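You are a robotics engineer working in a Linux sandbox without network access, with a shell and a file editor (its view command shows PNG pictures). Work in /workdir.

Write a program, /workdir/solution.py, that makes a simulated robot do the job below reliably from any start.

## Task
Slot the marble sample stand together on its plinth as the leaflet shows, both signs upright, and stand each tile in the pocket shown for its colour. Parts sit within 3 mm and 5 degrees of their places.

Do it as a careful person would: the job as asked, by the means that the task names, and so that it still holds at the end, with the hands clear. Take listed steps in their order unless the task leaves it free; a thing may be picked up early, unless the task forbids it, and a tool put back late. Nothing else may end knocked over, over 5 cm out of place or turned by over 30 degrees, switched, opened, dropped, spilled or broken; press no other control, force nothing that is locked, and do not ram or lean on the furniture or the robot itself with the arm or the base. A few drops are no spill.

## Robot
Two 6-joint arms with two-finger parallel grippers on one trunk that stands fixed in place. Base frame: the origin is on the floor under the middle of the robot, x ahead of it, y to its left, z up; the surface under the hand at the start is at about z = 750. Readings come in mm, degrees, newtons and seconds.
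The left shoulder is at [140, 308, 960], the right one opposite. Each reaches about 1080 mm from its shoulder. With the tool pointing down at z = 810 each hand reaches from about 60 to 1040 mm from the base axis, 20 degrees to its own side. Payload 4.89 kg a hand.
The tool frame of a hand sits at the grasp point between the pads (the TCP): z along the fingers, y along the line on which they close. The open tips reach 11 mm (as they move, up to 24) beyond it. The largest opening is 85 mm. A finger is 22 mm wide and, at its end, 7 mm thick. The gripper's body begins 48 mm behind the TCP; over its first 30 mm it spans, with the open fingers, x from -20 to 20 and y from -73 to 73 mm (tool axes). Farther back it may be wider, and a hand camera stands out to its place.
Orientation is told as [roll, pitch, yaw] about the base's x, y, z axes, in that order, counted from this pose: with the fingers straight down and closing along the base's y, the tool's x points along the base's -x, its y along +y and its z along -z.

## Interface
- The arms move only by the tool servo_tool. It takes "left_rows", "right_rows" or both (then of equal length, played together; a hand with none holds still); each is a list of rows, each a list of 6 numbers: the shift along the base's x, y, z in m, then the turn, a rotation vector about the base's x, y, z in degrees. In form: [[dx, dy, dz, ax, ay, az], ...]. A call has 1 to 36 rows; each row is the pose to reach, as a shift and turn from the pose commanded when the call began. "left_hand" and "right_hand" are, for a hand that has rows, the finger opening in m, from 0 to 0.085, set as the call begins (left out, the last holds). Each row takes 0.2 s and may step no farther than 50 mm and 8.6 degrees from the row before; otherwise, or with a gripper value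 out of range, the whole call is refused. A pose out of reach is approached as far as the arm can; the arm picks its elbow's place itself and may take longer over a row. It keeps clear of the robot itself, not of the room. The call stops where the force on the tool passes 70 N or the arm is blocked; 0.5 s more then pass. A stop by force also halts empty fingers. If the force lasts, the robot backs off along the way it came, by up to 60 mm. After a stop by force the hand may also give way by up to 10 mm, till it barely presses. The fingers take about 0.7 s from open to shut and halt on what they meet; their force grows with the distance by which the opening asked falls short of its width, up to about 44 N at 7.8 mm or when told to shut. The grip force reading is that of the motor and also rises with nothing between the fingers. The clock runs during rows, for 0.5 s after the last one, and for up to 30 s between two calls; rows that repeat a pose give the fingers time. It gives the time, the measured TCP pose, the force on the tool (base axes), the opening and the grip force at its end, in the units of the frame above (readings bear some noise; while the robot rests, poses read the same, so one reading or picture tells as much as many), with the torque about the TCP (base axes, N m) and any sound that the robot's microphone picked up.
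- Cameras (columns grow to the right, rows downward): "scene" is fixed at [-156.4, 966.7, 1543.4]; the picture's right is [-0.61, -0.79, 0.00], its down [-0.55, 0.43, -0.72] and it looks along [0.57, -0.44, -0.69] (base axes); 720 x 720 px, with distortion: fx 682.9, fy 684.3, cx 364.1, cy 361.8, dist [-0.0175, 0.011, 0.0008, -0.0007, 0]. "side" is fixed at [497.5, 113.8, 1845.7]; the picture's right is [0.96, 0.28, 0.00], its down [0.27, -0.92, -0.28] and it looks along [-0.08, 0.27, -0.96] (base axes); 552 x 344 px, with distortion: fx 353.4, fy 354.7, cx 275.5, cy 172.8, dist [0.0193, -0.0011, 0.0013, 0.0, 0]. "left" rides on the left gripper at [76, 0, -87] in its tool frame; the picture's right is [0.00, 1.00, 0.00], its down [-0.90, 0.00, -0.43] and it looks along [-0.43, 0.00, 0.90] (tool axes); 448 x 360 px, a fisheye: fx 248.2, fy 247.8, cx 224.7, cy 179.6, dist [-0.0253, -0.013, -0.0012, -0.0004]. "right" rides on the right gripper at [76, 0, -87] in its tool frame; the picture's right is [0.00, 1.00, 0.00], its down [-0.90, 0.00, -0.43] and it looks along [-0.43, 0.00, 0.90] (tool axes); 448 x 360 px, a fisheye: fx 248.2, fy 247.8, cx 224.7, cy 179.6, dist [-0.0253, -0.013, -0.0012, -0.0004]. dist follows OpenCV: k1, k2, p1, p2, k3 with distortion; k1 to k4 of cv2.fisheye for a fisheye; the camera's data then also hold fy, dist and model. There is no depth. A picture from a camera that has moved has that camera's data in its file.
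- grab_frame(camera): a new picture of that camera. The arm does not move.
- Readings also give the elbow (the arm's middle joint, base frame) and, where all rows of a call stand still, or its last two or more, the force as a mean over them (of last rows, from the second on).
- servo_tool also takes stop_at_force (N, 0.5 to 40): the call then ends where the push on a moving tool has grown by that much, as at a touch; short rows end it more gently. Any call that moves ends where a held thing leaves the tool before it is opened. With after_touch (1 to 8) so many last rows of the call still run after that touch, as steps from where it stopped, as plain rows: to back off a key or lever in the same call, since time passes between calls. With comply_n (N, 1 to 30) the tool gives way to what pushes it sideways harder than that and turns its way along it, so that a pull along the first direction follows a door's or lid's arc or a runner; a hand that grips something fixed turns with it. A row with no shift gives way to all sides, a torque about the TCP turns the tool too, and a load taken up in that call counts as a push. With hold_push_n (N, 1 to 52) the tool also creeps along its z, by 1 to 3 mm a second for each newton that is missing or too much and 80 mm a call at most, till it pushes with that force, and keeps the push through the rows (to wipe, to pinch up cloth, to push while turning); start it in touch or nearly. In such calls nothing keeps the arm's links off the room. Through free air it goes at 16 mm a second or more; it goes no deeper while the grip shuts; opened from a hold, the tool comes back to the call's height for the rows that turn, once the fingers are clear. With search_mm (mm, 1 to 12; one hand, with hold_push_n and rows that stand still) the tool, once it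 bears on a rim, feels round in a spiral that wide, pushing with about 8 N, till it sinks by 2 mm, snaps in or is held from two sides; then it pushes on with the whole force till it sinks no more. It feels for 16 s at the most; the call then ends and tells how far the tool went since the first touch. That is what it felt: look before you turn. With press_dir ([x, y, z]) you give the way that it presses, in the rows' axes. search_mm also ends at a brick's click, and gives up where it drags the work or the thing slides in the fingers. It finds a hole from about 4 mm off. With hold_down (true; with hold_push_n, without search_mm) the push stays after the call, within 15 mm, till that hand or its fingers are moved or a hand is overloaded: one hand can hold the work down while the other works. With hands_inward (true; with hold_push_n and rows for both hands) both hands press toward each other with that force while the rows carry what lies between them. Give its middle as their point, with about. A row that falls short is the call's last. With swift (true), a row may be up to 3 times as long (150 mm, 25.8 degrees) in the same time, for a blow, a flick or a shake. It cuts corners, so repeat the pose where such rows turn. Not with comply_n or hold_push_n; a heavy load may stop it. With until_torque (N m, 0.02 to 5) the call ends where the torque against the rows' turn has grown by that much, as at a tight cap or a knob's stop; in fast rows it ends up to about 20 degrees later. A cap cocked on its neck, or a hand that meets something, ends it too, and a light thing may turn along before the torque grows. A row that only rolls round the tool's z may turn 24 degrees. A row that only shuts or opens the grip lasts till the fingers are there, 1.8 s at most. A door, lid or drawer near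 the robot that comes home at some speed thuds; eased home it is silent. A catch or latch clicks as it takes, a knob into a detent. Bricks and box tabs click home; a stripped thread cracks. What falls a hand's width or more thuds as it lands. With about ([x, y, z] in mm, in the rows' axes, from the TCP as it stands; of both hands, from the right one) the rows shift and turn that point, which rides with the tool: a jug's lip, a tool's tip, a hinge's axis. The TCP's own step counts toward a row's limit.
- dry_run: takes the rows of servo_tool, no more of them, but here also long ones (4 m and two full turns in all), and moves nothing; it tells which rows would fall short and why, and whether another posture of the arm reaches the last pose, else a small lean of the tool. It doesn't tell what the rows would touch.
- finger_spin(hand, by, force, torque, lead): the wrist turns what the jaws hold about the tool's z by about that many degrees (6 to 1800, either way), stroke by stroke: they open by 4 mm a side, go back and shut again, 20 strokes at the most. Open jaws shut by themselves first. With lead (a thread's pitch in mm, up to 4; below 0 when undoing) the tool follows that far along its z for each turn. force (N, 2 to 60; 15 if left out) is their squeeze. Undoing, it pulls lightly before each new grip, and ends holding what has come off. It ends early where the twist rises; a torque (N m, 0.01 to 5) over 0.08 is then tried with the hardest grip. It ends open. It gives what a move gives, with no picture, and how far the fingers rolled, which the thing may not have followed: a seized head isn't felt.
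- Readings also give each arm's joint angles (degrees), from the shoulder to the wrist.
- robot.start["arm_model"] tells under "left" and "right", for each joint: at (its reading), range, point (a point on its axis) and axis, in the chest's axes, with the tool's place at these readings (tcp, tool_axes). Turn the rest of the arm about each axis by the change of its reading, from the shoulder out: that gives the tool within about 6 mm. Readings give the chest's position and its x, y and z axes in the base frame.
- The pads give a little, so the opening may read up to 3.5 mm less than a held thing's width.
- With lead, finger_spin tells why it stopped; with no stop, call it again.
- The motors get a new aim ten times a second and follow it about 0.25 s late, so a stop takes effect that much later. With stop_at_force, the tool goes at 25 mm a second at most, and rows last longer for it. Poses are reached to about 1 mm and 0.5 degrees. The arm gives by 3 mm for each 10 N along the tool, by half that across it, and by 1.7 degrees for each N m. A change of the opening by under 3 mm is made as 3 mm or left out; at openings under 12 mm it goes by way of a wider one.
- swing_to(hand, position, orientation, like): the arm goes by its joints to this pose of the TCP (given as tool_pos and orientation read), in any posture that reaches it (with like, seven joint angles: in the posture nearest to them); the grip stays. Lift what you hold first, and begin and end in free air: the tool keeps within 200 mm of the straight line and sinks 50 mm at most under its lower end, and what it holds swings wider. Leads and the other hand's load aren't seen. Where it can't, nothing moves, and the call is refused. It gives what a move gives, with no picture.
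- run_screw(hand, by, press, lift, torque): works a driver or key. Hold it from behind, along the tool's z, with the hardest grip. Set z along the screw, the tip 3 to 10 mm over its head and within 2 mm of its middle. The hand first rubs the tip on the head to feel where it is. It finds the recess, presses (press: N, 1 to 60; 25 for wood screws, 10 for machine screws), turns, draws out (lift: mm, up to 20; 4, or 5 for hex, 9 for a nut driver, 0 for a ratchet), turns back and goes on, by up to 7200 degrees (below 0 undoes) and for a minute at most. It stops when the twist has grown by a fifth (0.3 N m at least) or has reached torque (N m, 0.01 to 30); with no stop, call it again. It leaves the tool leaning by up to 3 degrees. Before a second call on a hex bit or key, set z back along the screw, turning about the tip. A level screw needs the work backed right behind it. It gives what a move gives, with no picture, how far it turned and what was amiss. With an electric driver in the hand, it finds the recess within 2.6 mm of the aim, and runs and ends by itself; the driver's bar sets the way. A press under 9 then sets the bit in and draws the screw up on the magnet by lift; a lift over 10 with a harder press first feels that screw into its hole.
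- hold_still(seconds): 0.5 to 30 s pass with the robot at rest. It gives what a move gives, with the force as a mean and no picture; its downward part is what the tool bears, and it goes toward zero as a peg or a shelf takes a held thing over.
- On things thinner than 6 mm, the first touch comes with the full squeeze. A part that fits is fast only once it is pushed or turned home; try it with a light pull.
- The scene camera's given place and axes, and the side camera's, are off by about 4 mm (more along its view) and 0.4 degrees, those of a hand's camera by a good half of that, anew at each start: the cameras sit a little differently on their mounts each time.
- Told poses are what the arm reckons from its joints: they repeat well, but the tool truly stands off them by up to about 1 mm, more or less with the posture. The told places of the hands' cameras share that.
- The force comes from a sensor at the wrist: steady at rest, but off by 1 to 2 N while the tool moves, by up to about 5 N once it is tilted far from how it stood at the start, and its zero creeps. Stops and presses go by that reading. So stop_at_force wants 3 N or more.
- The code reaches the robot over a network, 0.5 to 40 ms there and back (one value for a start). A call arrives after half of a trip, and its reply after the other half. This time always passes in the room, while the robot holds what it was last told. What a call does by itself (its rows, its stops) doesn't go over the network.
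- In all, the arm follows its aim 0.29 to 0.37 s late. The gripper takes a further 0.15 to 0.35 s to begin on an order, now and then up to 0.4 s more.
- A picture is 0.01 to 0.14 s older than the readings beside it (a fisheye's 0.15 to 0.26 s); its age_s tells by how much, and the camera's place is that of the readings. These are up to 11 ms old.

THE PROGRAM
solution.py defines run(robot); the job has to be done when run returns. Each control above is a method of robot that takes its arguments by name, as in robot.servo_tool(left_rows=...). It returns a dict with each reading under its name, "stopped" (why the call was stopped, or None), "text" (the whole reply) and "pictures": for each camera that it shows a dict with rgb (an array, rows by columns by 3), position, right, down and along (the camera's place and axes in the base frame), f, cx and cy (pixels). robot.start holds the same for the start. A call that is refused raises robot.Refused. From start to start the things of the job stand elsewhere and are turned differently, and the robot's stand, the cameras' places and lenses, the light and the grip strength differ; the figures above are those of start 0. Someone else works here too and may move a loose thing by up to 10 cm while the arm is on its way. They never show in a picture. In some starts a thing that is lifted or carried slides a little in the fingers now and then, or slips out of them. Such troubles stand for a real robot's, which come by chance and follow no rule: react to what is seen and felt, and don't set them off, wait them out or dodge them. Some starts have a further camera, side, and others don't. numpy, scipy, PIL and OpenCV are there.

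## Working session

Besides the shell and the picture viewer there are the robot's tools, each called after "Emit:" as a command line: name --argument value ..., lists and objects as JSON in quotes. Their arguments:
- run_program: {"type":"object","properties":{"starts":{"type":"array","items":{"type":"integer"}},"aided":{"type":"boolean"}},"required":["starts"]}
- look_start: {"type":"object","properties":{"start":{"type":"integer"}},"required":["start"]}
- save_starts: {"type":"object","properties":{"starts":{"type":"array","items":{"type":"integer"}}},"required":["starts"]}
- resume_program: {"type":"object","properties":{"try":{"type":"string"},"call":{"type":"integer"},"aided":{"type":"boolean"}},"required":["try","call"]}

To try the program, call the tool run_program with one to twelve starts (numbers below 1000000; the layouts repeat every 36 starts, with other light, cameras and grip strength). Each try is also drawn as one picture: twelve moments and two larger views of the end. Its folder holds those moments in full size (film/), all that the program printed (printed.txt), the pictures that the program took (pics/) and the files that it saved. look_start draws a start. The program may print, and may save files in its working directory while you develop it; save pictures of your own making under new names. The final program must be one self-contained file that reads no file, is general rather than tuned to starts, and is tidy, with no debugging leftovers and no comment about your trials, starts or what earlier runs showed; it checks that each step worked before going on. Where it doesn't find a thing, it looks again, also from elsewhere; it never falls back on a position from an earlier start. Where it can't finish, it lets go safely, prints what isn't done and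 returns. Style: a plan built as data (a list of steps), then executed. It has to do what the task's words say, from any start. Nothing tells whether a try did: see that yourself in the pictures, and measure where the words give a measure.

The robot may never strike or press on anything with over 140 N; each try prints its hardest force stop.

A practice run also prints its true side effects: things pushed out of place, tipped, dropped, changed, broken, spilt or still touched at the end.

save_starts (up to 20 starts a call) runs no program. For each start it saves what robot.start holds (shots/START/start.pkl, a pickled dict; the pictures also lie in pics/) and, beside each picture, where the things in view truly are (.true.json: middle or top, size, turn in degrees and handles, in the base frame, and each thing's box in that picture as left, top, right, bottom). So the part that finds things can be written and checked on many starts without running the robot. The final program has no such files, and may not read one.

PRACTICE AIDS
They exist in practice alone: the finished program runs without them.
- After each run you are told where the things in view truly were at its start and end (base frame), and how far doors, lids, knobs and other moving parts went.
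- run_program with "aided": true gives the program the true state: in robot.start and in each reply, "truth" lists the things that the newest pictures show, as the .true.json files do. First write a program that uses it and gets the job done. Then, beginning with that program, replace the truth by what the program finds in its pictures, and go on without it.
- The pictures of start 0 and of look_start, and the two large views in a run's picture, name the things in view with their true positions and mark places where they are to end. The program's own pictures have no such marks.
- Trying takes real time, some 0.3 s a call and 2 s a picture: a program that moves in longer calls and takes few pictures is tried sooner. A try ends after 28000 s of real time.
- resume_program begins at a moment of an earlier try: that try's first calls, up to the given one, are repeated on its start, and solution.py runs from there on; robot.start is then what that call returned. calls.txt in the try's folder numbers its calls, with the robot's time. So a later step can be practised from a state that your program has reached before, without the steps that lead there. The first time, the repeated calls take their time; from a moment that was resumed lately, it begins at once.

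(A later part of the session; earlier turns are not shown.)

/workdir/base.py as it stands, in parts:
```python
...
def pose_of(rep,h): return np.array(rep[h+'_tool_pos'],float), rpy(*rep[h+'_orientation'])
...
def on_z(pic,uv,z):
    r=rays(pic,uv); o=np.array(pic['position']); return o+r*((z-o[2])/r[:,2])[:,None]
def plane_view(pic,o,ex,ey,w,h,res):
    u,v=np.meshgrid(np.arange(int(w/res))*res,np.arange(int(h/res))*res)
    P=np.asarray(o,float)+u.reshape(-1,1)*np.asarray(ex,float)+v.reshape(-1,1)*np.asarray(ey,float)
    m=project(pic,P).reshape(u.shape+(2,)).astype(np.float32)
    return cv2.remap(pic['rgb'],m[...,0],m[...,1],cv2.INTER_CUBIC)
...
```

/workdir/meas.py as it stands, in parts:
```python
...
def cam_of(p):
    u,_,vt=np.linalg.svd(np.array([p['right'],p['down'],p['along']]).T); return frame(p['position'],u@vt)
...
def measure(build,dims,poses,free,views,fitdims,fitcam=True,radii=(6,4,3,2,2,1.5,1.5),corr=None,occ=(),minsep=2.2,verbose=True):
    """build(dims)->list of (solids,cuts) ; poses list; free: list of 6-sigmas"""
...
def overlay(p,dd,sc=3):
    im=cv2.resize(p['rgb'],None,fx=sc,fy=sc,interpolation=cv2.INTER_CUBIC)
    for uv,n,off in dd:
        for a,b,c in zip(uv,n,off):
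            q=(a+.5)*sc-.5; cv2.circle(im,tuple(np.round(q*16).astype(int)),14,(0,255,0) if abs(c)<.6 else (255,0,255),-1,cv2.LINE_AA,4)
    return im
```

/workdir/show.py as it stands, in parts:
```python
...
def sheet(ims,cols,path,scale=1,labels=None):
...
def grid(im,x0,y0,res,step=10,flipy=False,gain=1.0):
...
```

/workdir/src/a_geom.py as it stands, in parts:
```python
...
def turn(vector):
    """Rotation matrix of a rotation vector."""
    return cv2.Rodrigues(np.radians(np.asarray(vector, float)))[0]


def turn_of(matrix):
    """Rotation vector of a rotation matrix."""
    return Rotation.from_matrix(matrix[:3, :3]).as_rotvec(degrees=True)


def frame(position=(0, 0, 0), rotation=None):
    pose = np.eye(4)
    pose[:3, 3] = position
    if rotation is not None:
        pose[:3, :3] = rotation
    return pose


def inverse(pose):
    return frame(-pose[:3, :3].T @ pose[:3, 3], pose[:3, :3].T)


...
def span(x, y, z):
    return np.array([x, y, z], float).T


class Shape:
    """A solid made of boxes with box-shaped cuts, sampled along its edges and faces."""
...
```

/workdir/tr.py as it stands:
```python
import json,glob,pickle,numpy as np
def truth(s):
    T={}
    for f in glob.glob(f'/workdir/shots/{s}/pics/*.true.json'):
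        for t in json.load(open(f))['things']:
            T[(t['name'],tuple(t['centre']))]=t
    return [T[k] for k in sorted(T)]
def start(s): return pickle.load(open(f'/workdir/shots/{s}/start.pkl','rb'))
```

Emit:
run_program --starts '[17]'

```text
start 17: the program ran to its end; ended at 186 s after 159 calls; force stops 0; side effects: none; picture: runs/004_start17/film.png
truly, at the start (base frame, mm): slate plinth middle [508.0, 505.0, 760.0], turned -86.0 degrees; stepped side middle [538.0, 888.0, 829.0], turned -91.0 degrees; stepped side middle [509.0, 99.0, 829.0], turned -91.0 degrees; sample rail middle [357.0, 790.0, 774.0], turned -91.0 degrees; white marble tile middle [548.0, 273.0, 784.0], turned -91.0 degrees; pink marble tile middle [483.0, 808.0, 784.0], turned -91.0 degrees; yellow marble tile middle [486.0, 180.0, 784.0], turned -91.0 degrees; sample rail middle [414.0, 789.0, 774.0], turned -91.0 degrees; red marble tile middle [552.0, 713.0, 784.0], turned -91.0 degrees; green marble tile middle [428.0, 276.0, 784.0], turned -91.0 degrees; blue marble tile middle [553.0, 808.0, 784.0], turned -91.0 degrees; sample rail middle [376.0, 277.0, 774.0], turned 96.0 degrees; orange marble tile middle [546.0, 178.0, 784.0], turned -91.0 degrees; purple marble tile middle [488.0, 275.0, 784.0], turned -91.0 degrees; black marble tile middle [482.0, 713.0, 784.0], turned -91.0 degrees; header sign middle [611.0, 197.0, 779.0], turned -91.0 degrees
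truly, at the end (base frame, mm): slate plinth middle [508.0, 505.0, 760.0], turned -86.0 degrees; stepped side middle [538.0, 888.0, 829.0], turned -91.0 degrees; stepped side middle [509.0, 99.0, 829.0], turned -91.0 degrees; sample rail middle [357.0, 790.0, 774.0], turned -91.0 degrees; white marble tile middle [548.0, 273.0, 784.0], turned -91.0 degrees; pink marble tile middle [483.0, 808.0, 784.0], turned -91.0 degrees; yellow marble tile middle [486.0, 180.0, 784.0], turned -91.0 degrees; sample rail middle [414.0, 789.0, 774.0], turned -91.0 degrees; red marble tile middle [552.0, 713.0, 784.0], turned -91.0 degrees; green marble tile middle [428.0, 276.0, 784.0], turned -91.0 degrees; blue marble tile middle [553.0, 808.0, 784.0], turned -91.0 degrees; sample rail middle [376.0, 277.0, 774.0], turned 96.0 degrees; orange marble tile middle [546.0, 178.0, 784.0], turned -91.0 degrees; purple marble tile middle [488.0, 275.0, 784.0], turned -91.0 degrees; black marble tile middle [482.0, 713.0, 784.0], turned -91.0 degrees; header sign middle [611.0, 197.0, 779.0], turned -91.0 degrees
] None 67.1 85.1
plinthc3 [428.9, 505.1, 820.0] [-0.1, -15.1, 0.1] [-40.6, 2.1, 0.0, 151.5, 165.2, 80.2, -39.5] None 70.3 85.1
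rail0 [386.8, 790.1, 876.7] [-0.3, 25.1, -0.5] [-54.5, 19.7, 0.0, 107.7, 112.1, 110.1, -52.1] None 76.8 85.1
rail1 [316.1, 790.0, 864.2] [-0.1, -20.1, 0.3] [-84.1, 3.9, 0.0, 135.1, 141.2, 70.0, -83.4] None 80.1 85.1
rail2 [387.7, 729.6, 826.3] [0.3, 25.3, 0.1] [-50.2, 20.3, 0.0, 116.3, 120.0, 109.3, -47.4] None 83.3 85.1
rail3 [376.9, 730.2, 832.6] [-0.1, 10.2, 0.0] [-57.2, 13.1, 0.0, 125.4, 132.9, 98.5, -56.8] None 85.8 85.1
rail4 [357.1, 776.0, 852.1] [-0.2, 10.2, -89.7] [-64.5, 9.0, 0.0, 132.2, 150.3, 94.6, -154.5] None 93.5 85.1
rail5 [357.2, 819.3, 845.6] [0.0, 25.1, -90.2] [-63.6, 15.7, 0.0, 135.2, 173.7, 100.8, -155.9] None 95.9 85.1
rail6 [359.4, 811.8, 948.9] [-3.5, 20.2, -109.1] [-65.7, -0.4, 0.0, 128.8, 148.2, 95.2, -175.1] None 100.6 85.1
side0 [519.9, 808.2, 955.2] [0.0, -24.9, 90.2] [-46.2, 15.1, 0.0, 110.3, 143.8, 107.0, 41.2] None 112.8 85.1
side1 [520.1, 826.6, 891.4] [-0.1, -34.9, 90.3] [-44.8, 24.3, 0.0, 115.9, 166.4, 114.0, 39.8] None 115.2 85.1
side2 [540.3, 868.0, 961.0] [-0.2, -0.4, 89.9] [-54.7, 24.6, 0.0, 87.0, 112.0, 90.1, 35.2] None 118.3 85.1
side3 [513.1, 861.8, 956.6] [0.3, -9.8, 44.6] [-57.2, 18.2, 0.0, 100.1, 127.9, 88.2, -12.5] None 121.5 85.1
side4 [502.3, 888.1, 956.5] [-0.4, -10.2, 0.2] [-62.2, 20.5, 0.0, 95.4, 120.4, 80.8, -61.6] None 127.2 85.1
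side5 [590.6, 887.9, 939.3] [0.1, 24.8, -0.1] [-46.3, 43.9, 0.0, 57.4, 83.7, 107.8, -43.6] None 130.3 85.1
plate0 [405.8, 170.5, 841.5] [0.0, -10.3, 0.1] [19.5, 5.9, 0.0, 138.8, 154.4, 93.4, 19.4] None 140.0 85.1
plate1 [445.8, 169.7, 834.5] [0.2, 25.1, 0.1] [13.1, 20.7, 0.0, 111.3, 107.4, 84.6, 12.0] None 143.1 85.1
plate2 [417.7, 164.6, 868.9] [-0.1, 10.1, -60.0] [21.3, 9.0, 0.0, 122.4, 123.4, 96.2, -38.2] None 149.8 85.1
plate3 [411.4, 164.7, 869.0] [0.0, 9.9, -120.1] [23.6, 5.7, 0.0, 129.3, 136.2, 99.8, -96.6] None 156.3 85.1
grip60 [450.6, 505.3, 950.4] [0.0, 0.1, 0.0] [-31.8, -9.1, 0.0, 127.7, 118.5, 90.0, -31.9] None 165.5 60.5
grip40 [449.3, 504.8, 949.4] [0.0, 0.1, 0.0] [-31.9, -9.3, 0.0, 127.9, 118.6, 90.0, -32.0] None 170.3 40.3
grip20 [450.7, 504.8, 950.3] [0.0, 0.1, 0.0] [-31.8, -9.1, 0.0, 127.6, 118.4, 90.0, -31.9] None 175.1 20.3
grip10 [449.8, 505.6, 950.4] [0.0, 0.1, 0.0] [-32.0, -9.2, 0.0, 127.7, 118.4, 90.0, -32.0] None 179.8 10.4
grip0 [449.8, 504.2, 949.7] [0.0, -0.6, 0.0] [-32.0, -9.6, 0.0, 128.3, 119.3, 89.7, -32.0] None 184.6 0.0
```

```bash
ls /workdir/runs
```

```text
003_start17
004_start17
```

```bash
cd /workdir && cat > m1.py <<'E'
from meas import *
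P=pickle.load(open('runs/004_start17/ex2.pkl','rb'))
P1=pickle.load(open('runs/003_start17/ex1.pkl','rb'))
for k,p in enumerate(P1): p['hand']='left' if k<21 else 'right'; p['name']='o'+p['name']
ALL={p['name']+('' if k!=5 and k!=7 else 'x'):p for k,p in enumerate(P+P1)}
def V(*pre): return [p for p in P+P1 if p['name'].startswith(pre)]
def plinth(d): return [([span((-d['L'],d['L']),(-d['D'],d['D']),(-20,0))],[span((s*d['sx']-d['sw']/2,s*d['sx']+d['sw']/2),(d['s0'],d['s1']),(-d['sd'],1)) for s in(-1,1)]+[span((-d['pl'],d['pl']),(d['py']-d['pw']/2,d['py']+d['pw']/2),(-d['pd'],1))])]
d=dict(L=130,D=73.5,sx=108,sw=11.5,s0=-57.5,s1=69,sd=12,pl=46,py=-64,pw=5.5,pd=10)
if __name__=='__main__':
    T=frame((508,505,770),turn(Z*-86))
    views=V('plinth','oplinth')
    d,po,corr,dbg=measure(plinth,d,[T],[[3,3,1,.01,.01,1]],views,['sx','sw','s0','s1','pl','py','pw','D'])
    d,po,corr,dbg=measure(plinth,d,po,[[3,3,1,.01,.01,1]],views,['sx','sw','s0','s1','pl','py','pw','D','L'],corr=corr,radii=(2,2,1.5,1.5))
    pickle.dump((d,po,corr),open('m1.pkl','wb'))
    sheet([overlay(views[i],dbg[i],1.6) for i in (0,12,13,15)],2,'v/a.png')
E
python3 m1.py
```

```text
n 6371 med 0.199
pose [507.49 503.22 769.35] [ -0.    -0.   -85.66]
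left [-0.99 -0.48 -4.15] [-0.19  0.22 -0.06]
right [0. 0. 0.] [0. 0. 0.]
{'sx': (108.27, 0.04), 'sw': (11.2, 0.06), 's0': (-57.25, 0.11), 's1': (68.83, 0.19), 'pl': (45.67, 0.14), 'py': (-64.82, 0.05), 'pw': (6.09, 0.06), 'D': (73.43, 0.04)}
n 6399 med 0.194
pose [507.49 503.22 769.27] [ -0.    -0.   -85.65]
left [-0.97 -0.53 -3.83] [-0.19  0.22 -0.07]
right [0. 0. 0.] [0. 0. 0.]
{'sx': (108.18, 0.05), 'sw': (11.18, 0.06), 's0': (-57.21, 0.12), 's1': (68.76, 0.19), 'pl': (45.61, 0.14), 'py': (-64.76, 0.05), 'pw': (6.1, 0.06), 'D': (73.34, 0.05), 'L': (129.78, 0.07)}
```

View /workdir/v/a.png

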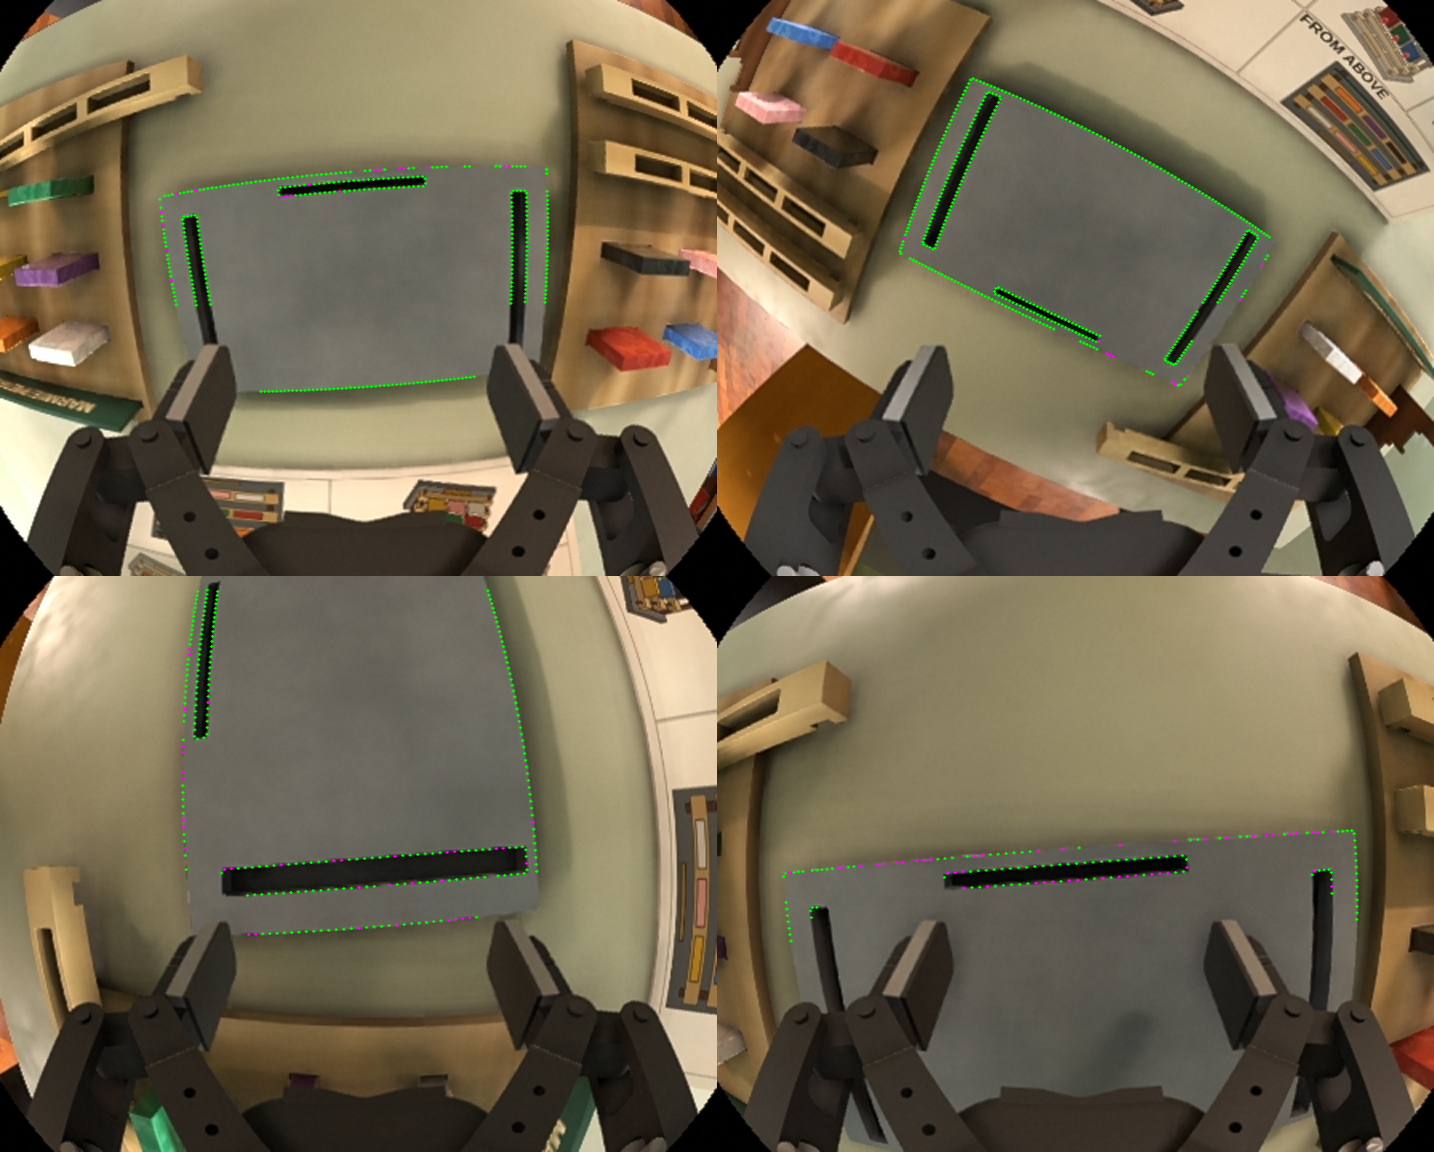

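```bash
cd /workdir && cat > m2.py <<'E'
from m1 import *
_,_,corr=pickle.load(open('m1.pkl','rb'))
def rail(d): return [([span((-d['L'],d['L']),(-d['W'],d['W']),(0,d['H']))],[span((c*d['pp']-d['pl']/2,c*d['pp']+d['pl']/2),(-d['pw']/2,d['pw']/2),(d['H']-d['pd'],30)) for c in(-1,0,1)]+[span((s*d['nx']-d['nw']/2,s*d['nx']+d['nw']/2),(-20,20),(-1,d['nd'])) for s in(-1,1)])]
dr=dict(L=122,W=11,H=25,pp=66,pl=55.2,pw=13.2,pd=15,nx=108,nw=11.2,nd=8)
views=V('rail','orail')
tray=Shape([span((200,700),(650,920),(750,762))])
d,po,_,dbg=measure(lambda d:rail(d)*2,dr,[frame((356.5,788.5,761.5),turn(Z*-91)),frame((413.5,787.5,761.5),turn(Z*-91))],[[3,3,1,.01,.01,1]]*2,views,['L','W','pp','pl','pw','nx','nw','nd','pd'],False,corr=corr,radii=(3,2,2,2,1.5,1.5))
A=[overlay(views[i],dbg[i],1.6) for i in (1,2)]
def side(d):
    so=[span((-5,5),(-62.5,62.5),(0,d['z0']+d['lip'])),span((-5,5),(d['y1'],62.5),(0,d['z1']+d['lip'])),span((-5,5),(d['y2'],62.5),(0,d['z2']+d['lip'])),span((-5,5),(d['y3'],62.5),(0,150))]
    cu=[span((-6,6),(d[f'c{i}']-d['w']/2,d[f'c{i}']+d['w']/2),(d[f'z{i}'],160)) for i in range(3)]+[span((-6,6),(d['hc']-d['hw']/2,d['hc']+d['hw']/2),(d['hz'],160))]
    return [(so,cu)]
ds=dict(z0=22,z1=46,z2=70,lip=8,y1=-26,y2=9.5,y3=44,c0=-44.5,c1=-9,c2=26.5,w=23.2,hc=53,hw=7.2,hz=134)
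views=V('side')+V('oside0','oside1')
d,po,_,dbg=measure(side,ds,[frame((537.5,886.5,753.5),turn(Z*-91))],[[3,3,1,.3,.3,1]],views,list(ds),False,corr=corr,radii=(4,3,2,2,2,1.5,1.5),occ=[(tray,np.eye(4))])
A+=[overlay(views[i],dbg[i],1.6) for i in (1,3)]
views=V('plate')
tray=Shape([span((200,700),(0,320),(750,761.5))])
def plate(d): return [([span((-d['L'],d['L']),(-d['W'],d['W']),(0,d['H']))],[])]
from base import on_z
print(on_z(ALL['plate1'],[[224,180]],778))
d,po,_,dbg=measure(plate,dict(L=45,W=2.5,H=24),[frame((416,167,753.5),turn(Z*-91))],[[3,3,.01,.3,.3,1]],views,['L','W','H'],False,corr=corr,radii=(6,4,3,2,2,2,1.5,1.5),occ=[(tray,np.eye(4))])
A+=[overlay(views[i],dbg[i],1.6) for i in (0,2)]
sheet(A,2,'v/a.png')
E
python3 m2.py
```

```text
n 4269 med 0.235
pose [357.04 788.19 761.64] [  0.    -0.   -90.51]
pose [414.35 787.72 761.51] [  0.     0.   -90.51]
left [-0.97 -0.53 -3.83] [-0.19  0.22 -0.07]
right [0. 0. 0.] [0. 0. 0.]
{'L': (121.53, 0.08), 'W': (10.93, 0.02), 'pp': (66.08, 0.08), 'pl': (55.3, 0.12), 'pw': (12.84, 0.06), 'nx': (108.11, 0.29), 'nw': (11.72, 0.57), 'nd': (7.39, 0.29), 'pd': (15.0, 3.0)}
n 1212 med 0.294
pose [538.13 886.69 753.8 ] [  0.24   0.2  -90.32]
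left [-0.97 -0.53 -3.83] [-0.19  0.22 -0.07]
right [0. 0. 0.] [0. 0. 0.]
{'z0': (22.62, 0.57), 'z1': (46.46, 0.53), 'z2': (70.25, 0.53), 'lip': (7.95, 0.27), 'y1': (-25.86, 0.25), 'y2': (10.4, 0.33), 'y3': (44.65, 0.17), 'c0': (-43.55, 0.42), 'c1': (-8.17, 0.29), 'c2': (28.21, 0.25), 'w': (22.7, 0.33), 'hc': (53.15, 0.24), 'hw': (7.36, 0.33), 'hz': (135.74, 0.93)}
[[415.17109939 168.01313172 778.        ]]
n 154 med 0.186
pose [416.12 166.86 753.5 ] [ 0.000e+00 -4.000e-02 -9.139e+01]
left [-0.97 -0.53 -3.83] [-0.19  0.22 -0.07]
right [0. 0. 0.] [0. 0. 0.]
{'L': (45.2, 0.45), 'W': (1.68, 0.12), 'H': (25.89, 0.27)}
```

View /workdir/v/a.png

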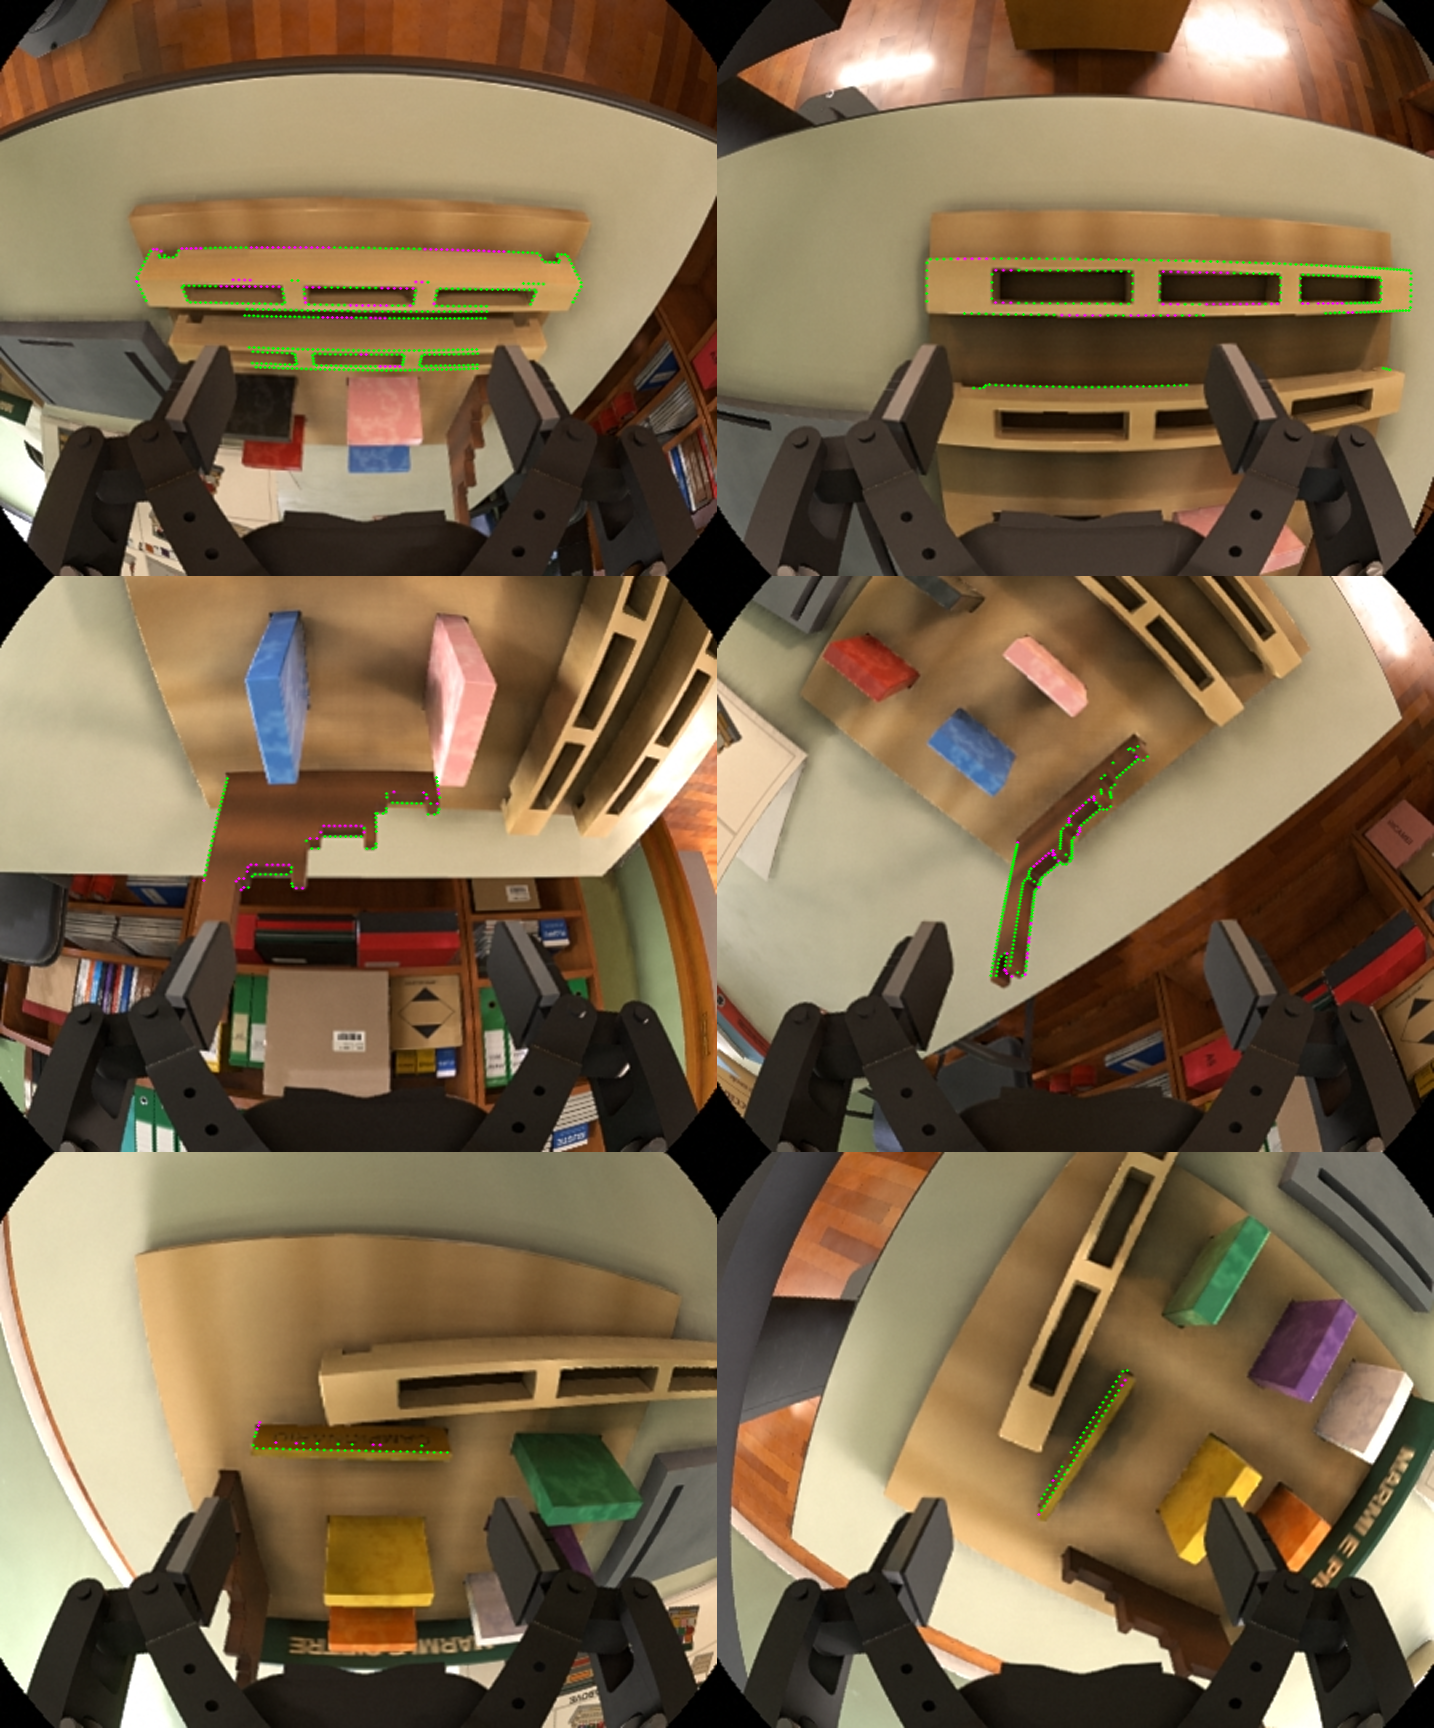

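```bash
cd /workdir && cat > m3.py <<'E'
from m1 import *
from base import on_z
_,_,corr=pickle.load(open('m1.pkl','rb'))
views=V('plate')
tray=Shape([span((200,700),(0,320),(750,761.5))])
def plate(d): return [([span((-d['L'],d['L']),(-d['W'],d['W']),(0,d['H']))],[])]
for x,H in ((418,26),(419,24),(418,28),(420,26)):
  d,po,_,dbg=measure(plate,dict(L=45,W=2.5,H=H),[frame((x,167,753.5),turn(Z*-90.5))],[[3,3,.01,.3,.3,1]],views,['L','W','H'],False,corr=dict(corr),radii=(4,3,2,2,2,1.5,1.5),occ=[(tray,np.eye(4))])
A=[overlay(views[i],dbg[i],4)[480:960,380:1100] for i in (0,1)]
G=V('grip')
A+=[cv2.resize(np.clip(p['rgb'][180:,60:388]*1.8,0,255).astype(np.uint8),None,fx=2.2,fy=2.2,interpolation=cv2.INTER_CUBIC) for p in (G[0],G[2],G[3],G[4])]
sheet(A,2,'v/a.png')
E
python3 m3.py | grep -v -e ^left -e ^right
```

```text
n 252 med 0.215
pose [420.19 165.28 753.5 ] [-2.000e-02 -1.000e-02 -9.133e+01]
{'L': (45.05, 0.28), 'W': (2.45, 0.06), 'H': (25.85, 0.21)}
n 252 med 0.215
pose [420.2  165.27 753.5 ] [-2.000e-02 -1.000e-02 -9.134e+01]
{'L': (45.05, 0.28), 'W': (2.45, 0.06), 'H': (25.83, 0.21)}
n 252 med 0.215
pose [420.19 165.28 753.5 ] [-2.000e-02 -1.000e-02 -9.133e+01]
{'L': (45.05, 0.28), 'W': (2.45, 0.06), 'H': (25.87, 0.21)}
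n 252 med 0.214
pose [420.2  165.27 753.5 ] [-1.000e-02 -1.000e-02 -9.133e+01]
{'L': (45.03, 0.28), 'W': (2.45, 0.06), 'H': (25.85, 0.21)}
```

View /workdir/v/a.png

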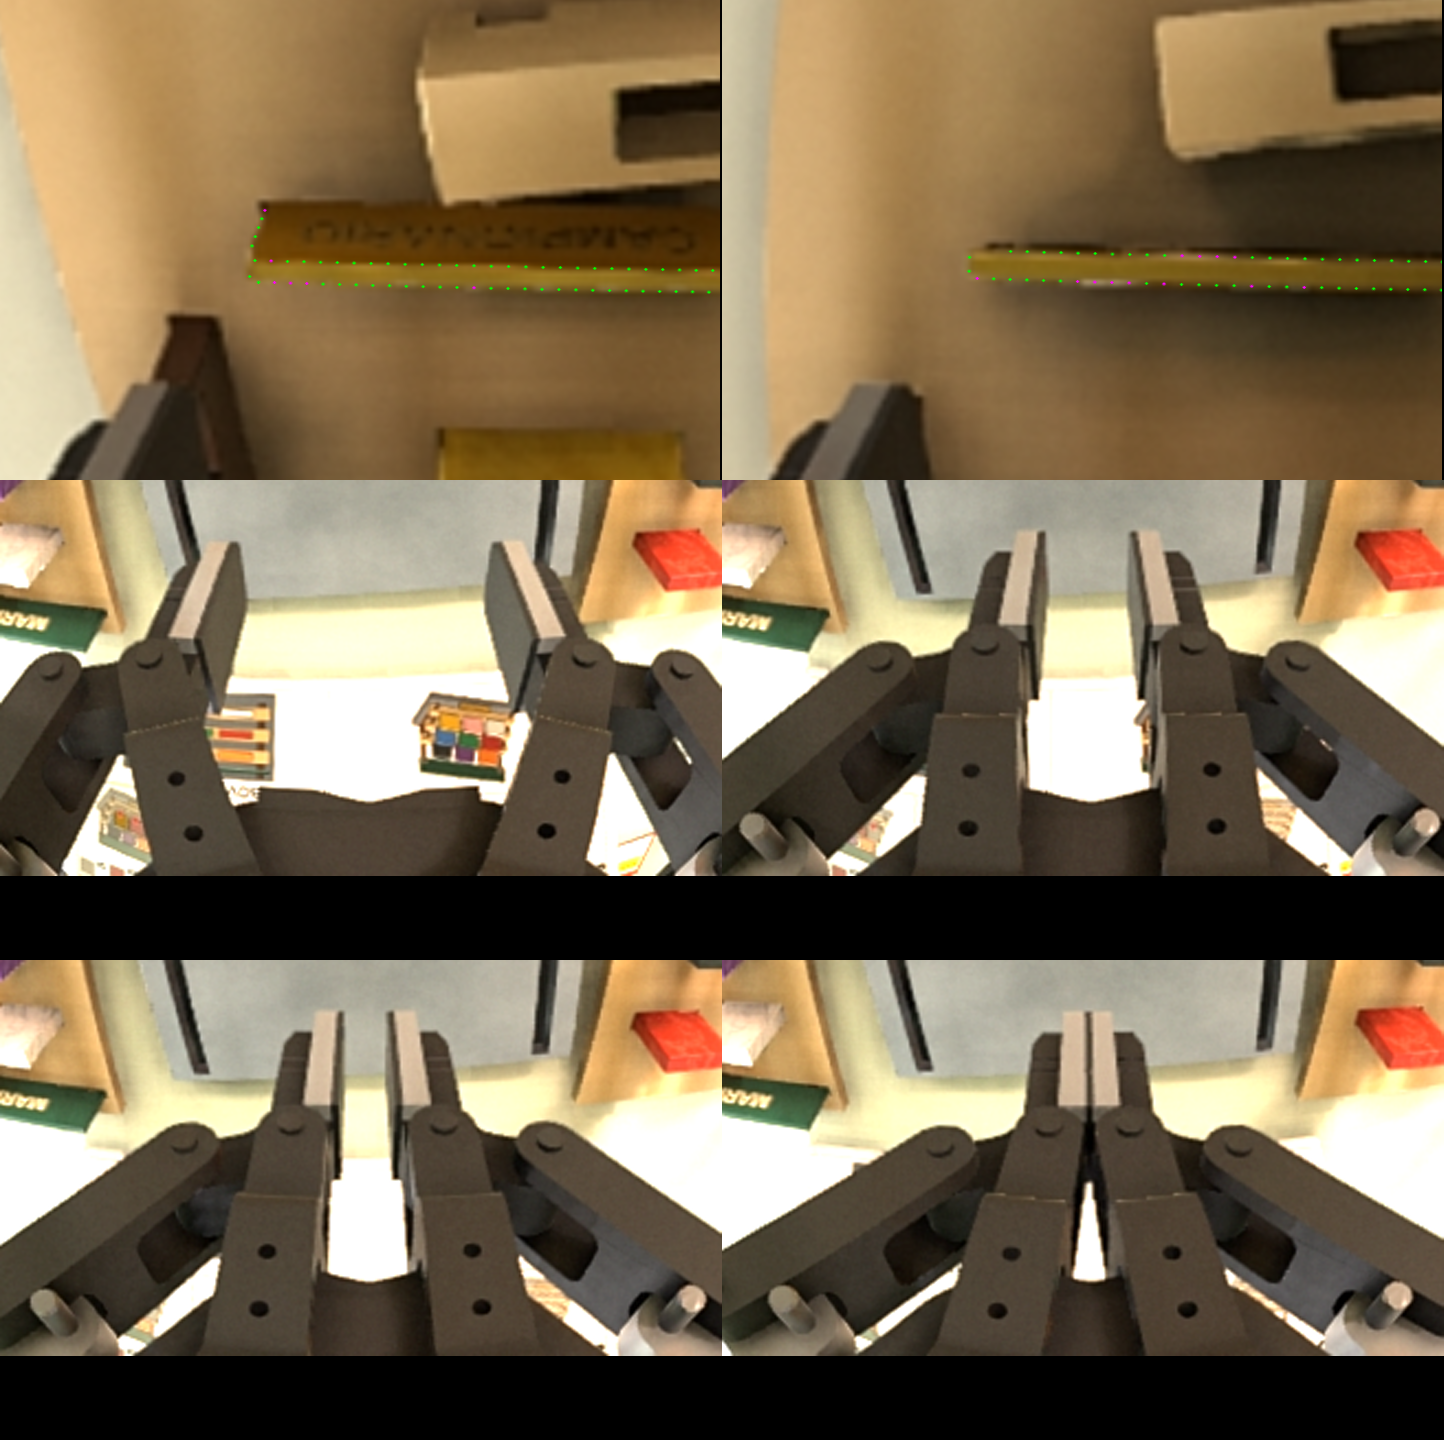

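```bash
cd /workdir && cat > m4.py <<'E'
from m1 import *
from base import on_z, plane_view
_,_,corr=pickle.load(open('m1.pkl','rb'))
def fixed(p,tool=False):
    C=cam_of(p)@corr[p['hand']]
    if tool: C=frame((76,0,-87),np.array([[0,1,0],[-.9023,0,-.4312],[-.4312,0,.9023]]).T)@corr['left']
    q=dict(p); q['position']=C[:3,3]; q['right'],q['down'],q['along']=C[:3,:3].T; return q
print('nominal cam in tool',np.mean([inverse(frame(*p['tcp']))@cam_of(p) for p in P],0).round(4))
A=[]
for p,x in ((ALL['grip10'],11),(ALL['grip10'],7.5),(ALL['grip60'],11),(ALL['grip10'],19.5)):
    A.append(grid(plane_view(fixed(p,True),(x,-10,30),Y,-Z,80,110,.22),-10,30,.22,flipy=True,gain=2))
def ax(y): a=np.radians(y); return np.array([np.cos(a),np.sin(a),0]),np.array([-np.sin(a),np.cos(a),0])
sheet(A,4,'v/a.png')
B=[]
ex,ey=ax(-90.5); o=np.array([552,713-1.8,761.5])
B.append(grid(plane_view(fixed(ALL['orail0']),o-230*ex+90*ey,ex,-ey,320,350,.5),-230,90,.5,20,flipy=True))
ex,ey=ax(-91.3); o=np.array([548,273-1.,761.5])
B.append(grid(plane_view(fixed(ALL['plate0']),o-80*ex+90*ey,ex,-ey,320,350,.5),-80,90,.5,20,flipy=True))
sheet(B,2,'v/b.png')
A=cv2.imread('v/a.png');B=cv2.imread('v/b.png'); B=np.pad(B,((0,0),(0,A.shape[1]-B.shape[1]),(0,0))); cv2.imwrite('v/a.png',np.vstack([A,B]))
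for p in P[:12]+P[-5:]:
    T=frame(*p['tcp']); C=cam_of(p)@inverse(frame((76,0,-87),np.array([[0,1,0],[-.9023,0,-.4312],[-.4312,0,.9023]]).T))
    print(p['name'],T[:3,3],(C[:3,3]-T[:3,3]).round(2),turn_of(C[:3,:3]@T[:3,:3].T).round(2))
E
python3 m4.py
```

```text
nominal cam in tool [[-7.00000e-04 -9.02600e-01 -4.30500e-01  7.56517e+01]
 [ 1.00000e+00 -6.00000e-04 -4.00000e-04 -5.70500e-01]
 [ 1.00000e-04 -4.30500e-01  9.02600e-01 -8.66941e+01]
 [ 0.00000e+00  0.00000e+00  0.00000e+00  1.00000e+00]]
plinth0 [500.6 505.1 912.4] [-0.2  -1.41 -0.4 ] [-0.07  0.02 -0.04]
plinthb0 [476.  505.1 869.1] [ 0.13 -1.59 -0.74] [ 0.01  0.1  -0.06]
plinth60 [504.4 499.7 912.3] [ 0.   -1.16 -0.56] [-0.08  0.01 -0.07]
plinth120 [511.4 498.9 912.1] [-0.13 -0.96 -0.26] [-0.06 -0.05 -0.03]
plinthb120 [524.6 477.4 868.4] [-0.29 -0.87 -0.58] [-0.1  -0.09 -0.  ]
plinth60 [504.3 499.6 911.8] [ 0.26 -1.2  -0.33] [-0.04  0.03 -0.03]
plinth0 [501.2 505.5 911.7] [-0.23 -1.49 -0.4 ] [-0.07  0.01 -0.06]
plinthb0 [476.  505.  868.4] [ 0.35 -1.32 -0.39] [-0.07  0.02 -0.04]
plinth-60 [504.6 511.5 911.3] [ 0.22 -1.43 -0.42] [ 0.06 -0.01 -0.1 ]
plinthb-60 [491.8 533.1 869.1] [-0.06 -1.83 -0.5 ] [ 0.05  0.06 -0.01]
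plinth-120 [511.9 511.1 911.8] [-0.44 -1.51 -0.41] [ 0.   -0.06 -0.04]
plinth-180 [507.7 506.4 953.7] [-0.34 -1.09 -0.6 ] [-0.01 -0.12 -0.01]
grip60 [450.6 505.3 950.4] [ 0.04 -1.63 -0.44] [-0.03  0.01 -0.06]
grip40 [449.3 504.8 949.4] [ 0.14 -1.19 -0.45] [-0.06  0.01 -0.08]
grip20 [450.7 504.8 950.3] [ 0.04 -0.89 -0.45] [-0.06  0.01 -0.07]
grip10 [449.8 505.6 950.4] [ 0.23 -1.15 -0.36] [-0.05  0.02 -0.05]
grip0 [449.8 504.2 949.7] [ 0.1  -1.19 -0.41] [-0.    0.01 -0.06]
```

View /workdir/v/a.png

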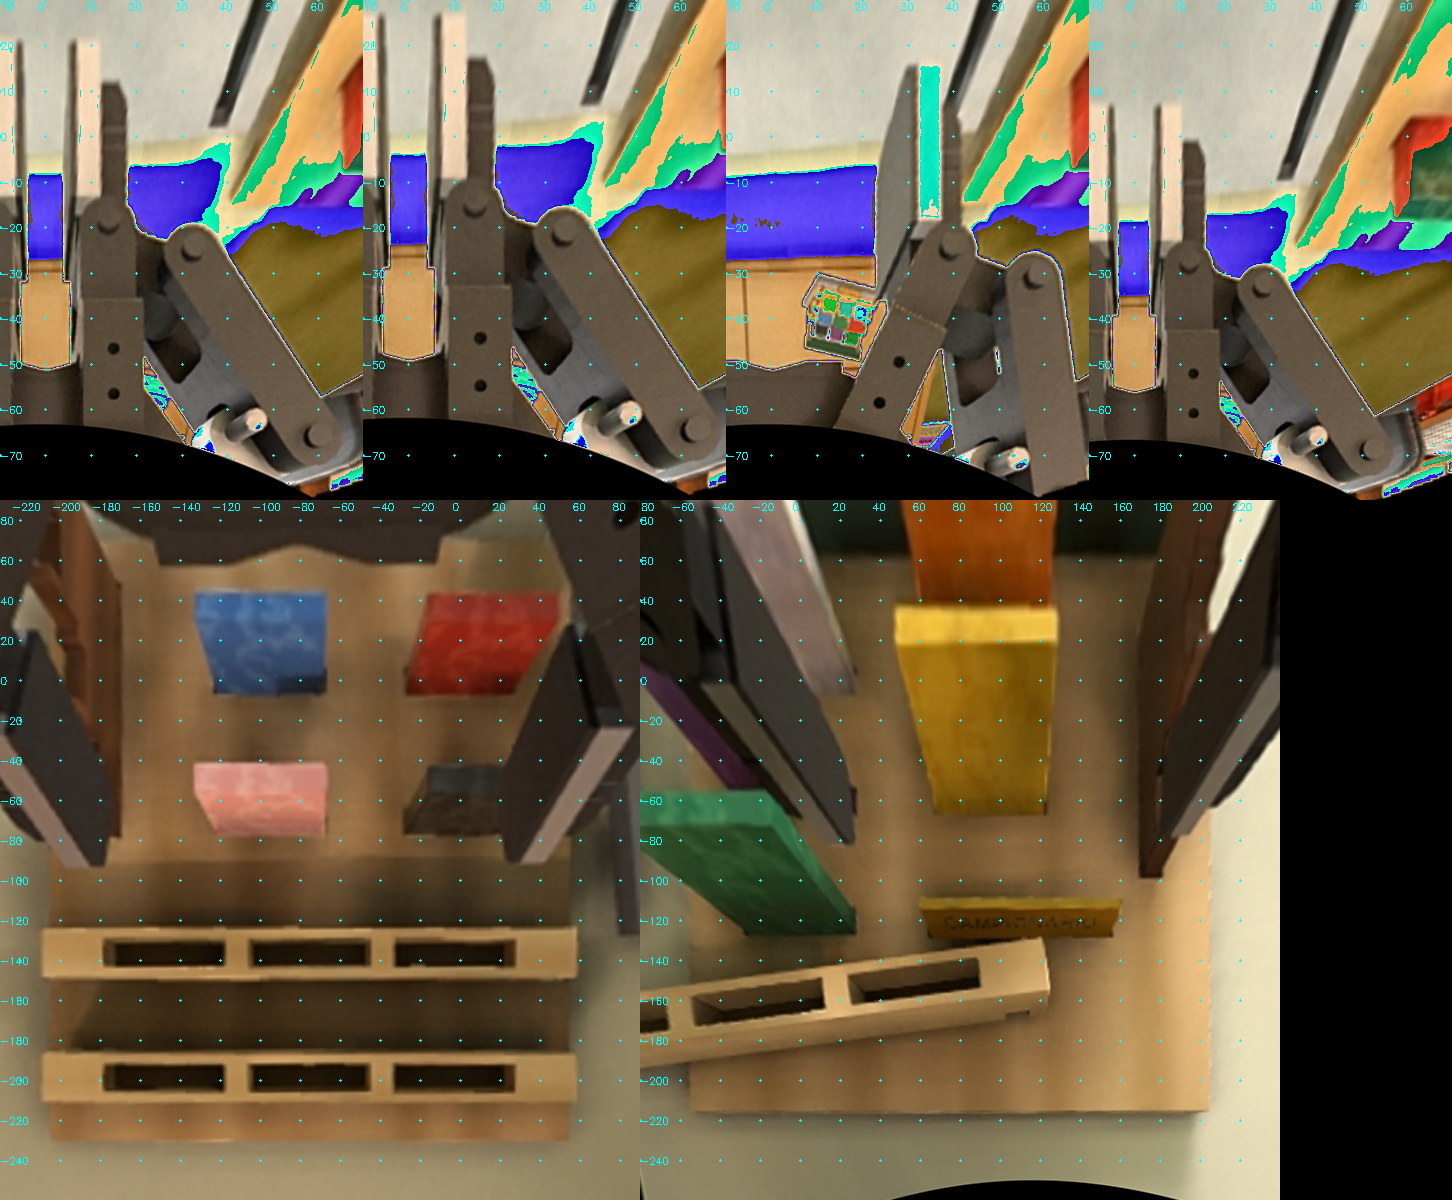

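```bash
cd /workdir && head -1 runs/004_start17/printed.txt | cut -c1-700; cat > m5.py <<'E'
from m1 import *
import tr
from base import pose_of
a=np.radians(25.5)
M=frame((76,0,-87),np.array([[0,1,0],[-np.cos(a),0,-np.sin(a)],[-np.sin(a),0,np.cos(a)]]).T)
D=[]
for s in range(40):
    d=tr.start(s); row=[]
    for h in('left','right'):
        T=frame(*pose_of(d,h)); C=cam_of(d['pictures'][h])@inverse(M); row+=list(C[:3,3]-T[:3,3])+list(turn_of(C[:3,:3]@T[:3,:3].T))
    D.append(row)
    if s<6 or s>35: print(s,np.round(row,2),d['pictures']['left']['f'],d['pictures']['left']['cx'],d['pictures']['left']['rgb'].shape)
print(np.mean(D,0).round(2),np.std(D,0).round(2))
d,po,corr=pickle.load(open('m1.pkl','rb'))
views=V('plinth')
V2=[]
for p in views:
    C=frame(*p['tcp'])@M; q=dict(p); q['position']=C[:3,3]; q['right'],q['down'],q['along']=C[:3,:3].T; V2.append(q)
for vs in (views,V2):
    d2,po2,c2,_=measure(plinth,d,po,[[3,3,1,.01,.01,1]],vs,[],corr=dict(corr),radii=(4,3,2,1.5,1.5))
    E=[]
    for v in vs:
        _,p3,_,_=measure(plinth,d,po2,[[3,3,3,.01,.01,1]],[v],[],False,corr=dict(c2),radii=(2,1.5),verbose=False)
        E.append(list(p3[0][:3,3]-po2[0][:3,3])+[turn_of(p3[0]@inverse(po2[0]))[2]])
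    print(np.std(E,0).round(3)); print(np.array(E).T.round(2))
E
python3 m5.py; cat runs/004_start17/calls.txt | head -12
```

```text
dict_keys(['stopped', 'text', 'taken', 'pictures'])
0 [ 0.23  1.46 -0.69  0.06  0.02  0.03  0.66 -0.74 -0.13  0.05  0.03  0.02] 248.2 224.7 (360, 448, 3)
1 [ 1.13  0.84 -0.4   0.05 -0.05 -0.03  0.27 -0.56  0.36  0.02 -0.05  0.01] 248.2 224.7 (360, 448, 3)
2 [ 0.78 -1.32 -0.59  0.03  0.05  0.02 -0.61  0.18  0.2  -0.03  0.08 -0.06] 248.2 224.7 (360, 448, 3)
3 [-1.2  -0.35 -0.3   0.16  0.    0.09  0.67  0.69  0.26  0.16 -0.05  0.04] 248.2 224.7 (360, 448, 3)
4 [ 0.1  -1.13 -0.4   0.03 -0.   -0.01 -0.19  0.94  0.21  0.03 -0.01 -0.  ] 248.2 224.7 (360, 448, 3)
5 [-0.47 -0.76 -0.87  0.02 -0.02  0.01  0.33  1.31  0.14 -0.03  0.05  0.02] 248.2 224.7 (360, 448, 3)
36 [-0.45 -0.46 -0.34  0.04  0.03  0.02  0.62  0.39  0.32  0.07 -0.01 -0.02] 248.2 224.7 (360, 448, 3)
37 [-0.44 -0.79 -0.55 -0.   -0.04  0.09  0.1   0.56  0.09  0.01 -0.07  0.03] 248.2 224.7 (360, 448, 3)
38 [-0.54  0.63 -0.14 -0.09  0.03 -0.03  1.26 -0.46  0.25 -0.02 -0.04 -0.02] 248.2 224.7 (360, 448, 3)
39 [ 0.78  0.07 -0.23 -0.01 -0.06 -0.08  0.03 -0.42 -0.08 -0.04 -0.02 -0.05] 248.2 224.7 (360, 448, 3)
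[ 0.36 -0.09 -0.41  0.    0.    0.01  0.16  0.    0.2   0.    0.    0.  ] [0.74 0.79 0.18 0.07 0.05 0.06 0.6  0.6  0.16 0.07 0.05 0.05]
n 5492 med 0.169
pose [507.5  503.19 769.34] [ -0.    -0.   -85.59]
left [-0.79 -0.42 -3.86] [-0.17  0.19 -0.14]
right [0. 0. 0.] [0. 0. 0.]
{}
[0.145 0.18  0.157 0.053]
[[-0.06 -0.19 -0.04  0.12 -0.19  0.07 -0.31 -0.01  0.15 -0.19 -0.02  0.11
  -0.05  0.16 -0.1   0.07  0.24]
 [ 0.   -0.19 -0.06  0.06  0.06  0.01  0.02  0.09  0.04 -0.11 -0.25  0.09
  -0.1   0.02  0.61  0.14  0.17]
 [ 0.05  0.03  0.02 -0.02 -0.27 -0.02  0.2   0.21 -0.13 -0.19  0.33 -0.12
   0.06  0.13  0.02  0.28  0.01]
 [-0.01  0.06 -0.02  0.   -0.03 -0.01  0.    0.06  0.01 -0.04  0.01 -0.01
  -0.01  0.06 -0.01 -0.19 -0.02]]
n 5456 med 0.169
pose [507.52 504.58 769.63] [ -0.    -0.   -85.68]
left [-1.08 -0.21 -3.55] [-0.16  0.22 -0.  ]
right [0. 0. 0.] [0. 0. 0.]
{}
[0.133 0.125 0.141 0.055]
[[ 0.18 -0.01  0.07  0.18 -0.06 -0.02 -0.05 -0.18 -0.21 -0.09  0.11 -0.03
  -0.09 -0.06  0.03 -0.07  0.34]
 [ 0.17 -0.04 -0.12 -0.1  -0.04 -0.1   0.25  0.17 -0.16  0.02 -0.07 -0.16
   0.2  -0.04  0.08  0.04 -0.04]
 [-0.15  0.26 -0.06 -0.32 -0.07 -0.3  -0.01  0.08 -0.26 -0.08  0.1  -0.07
  -0.    0.02 -0.06 -0.03 -0.04]
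 [-0.02  0.09  0.01  0.   -0.02 -0.01  0.01  0.05  0.08 -0.04  0.02 -0.03
   0.01  0.03 -0.02 -0.16 -0.  ]]
1 2.2 s servo_tool
2 2.3 s grab_frame
3 3.9 s servo_tool
4 5.3 s servo_tool
5 6.3 s hold_still
6 6.3 s grab_frame
7 8.0 s servo_tool
8 9.0 s hold_still
9 9.0 s grab_frame
10 11.6 s servo_tool
11 13.1 s servo_tool
12 14.1 s hold_still
```

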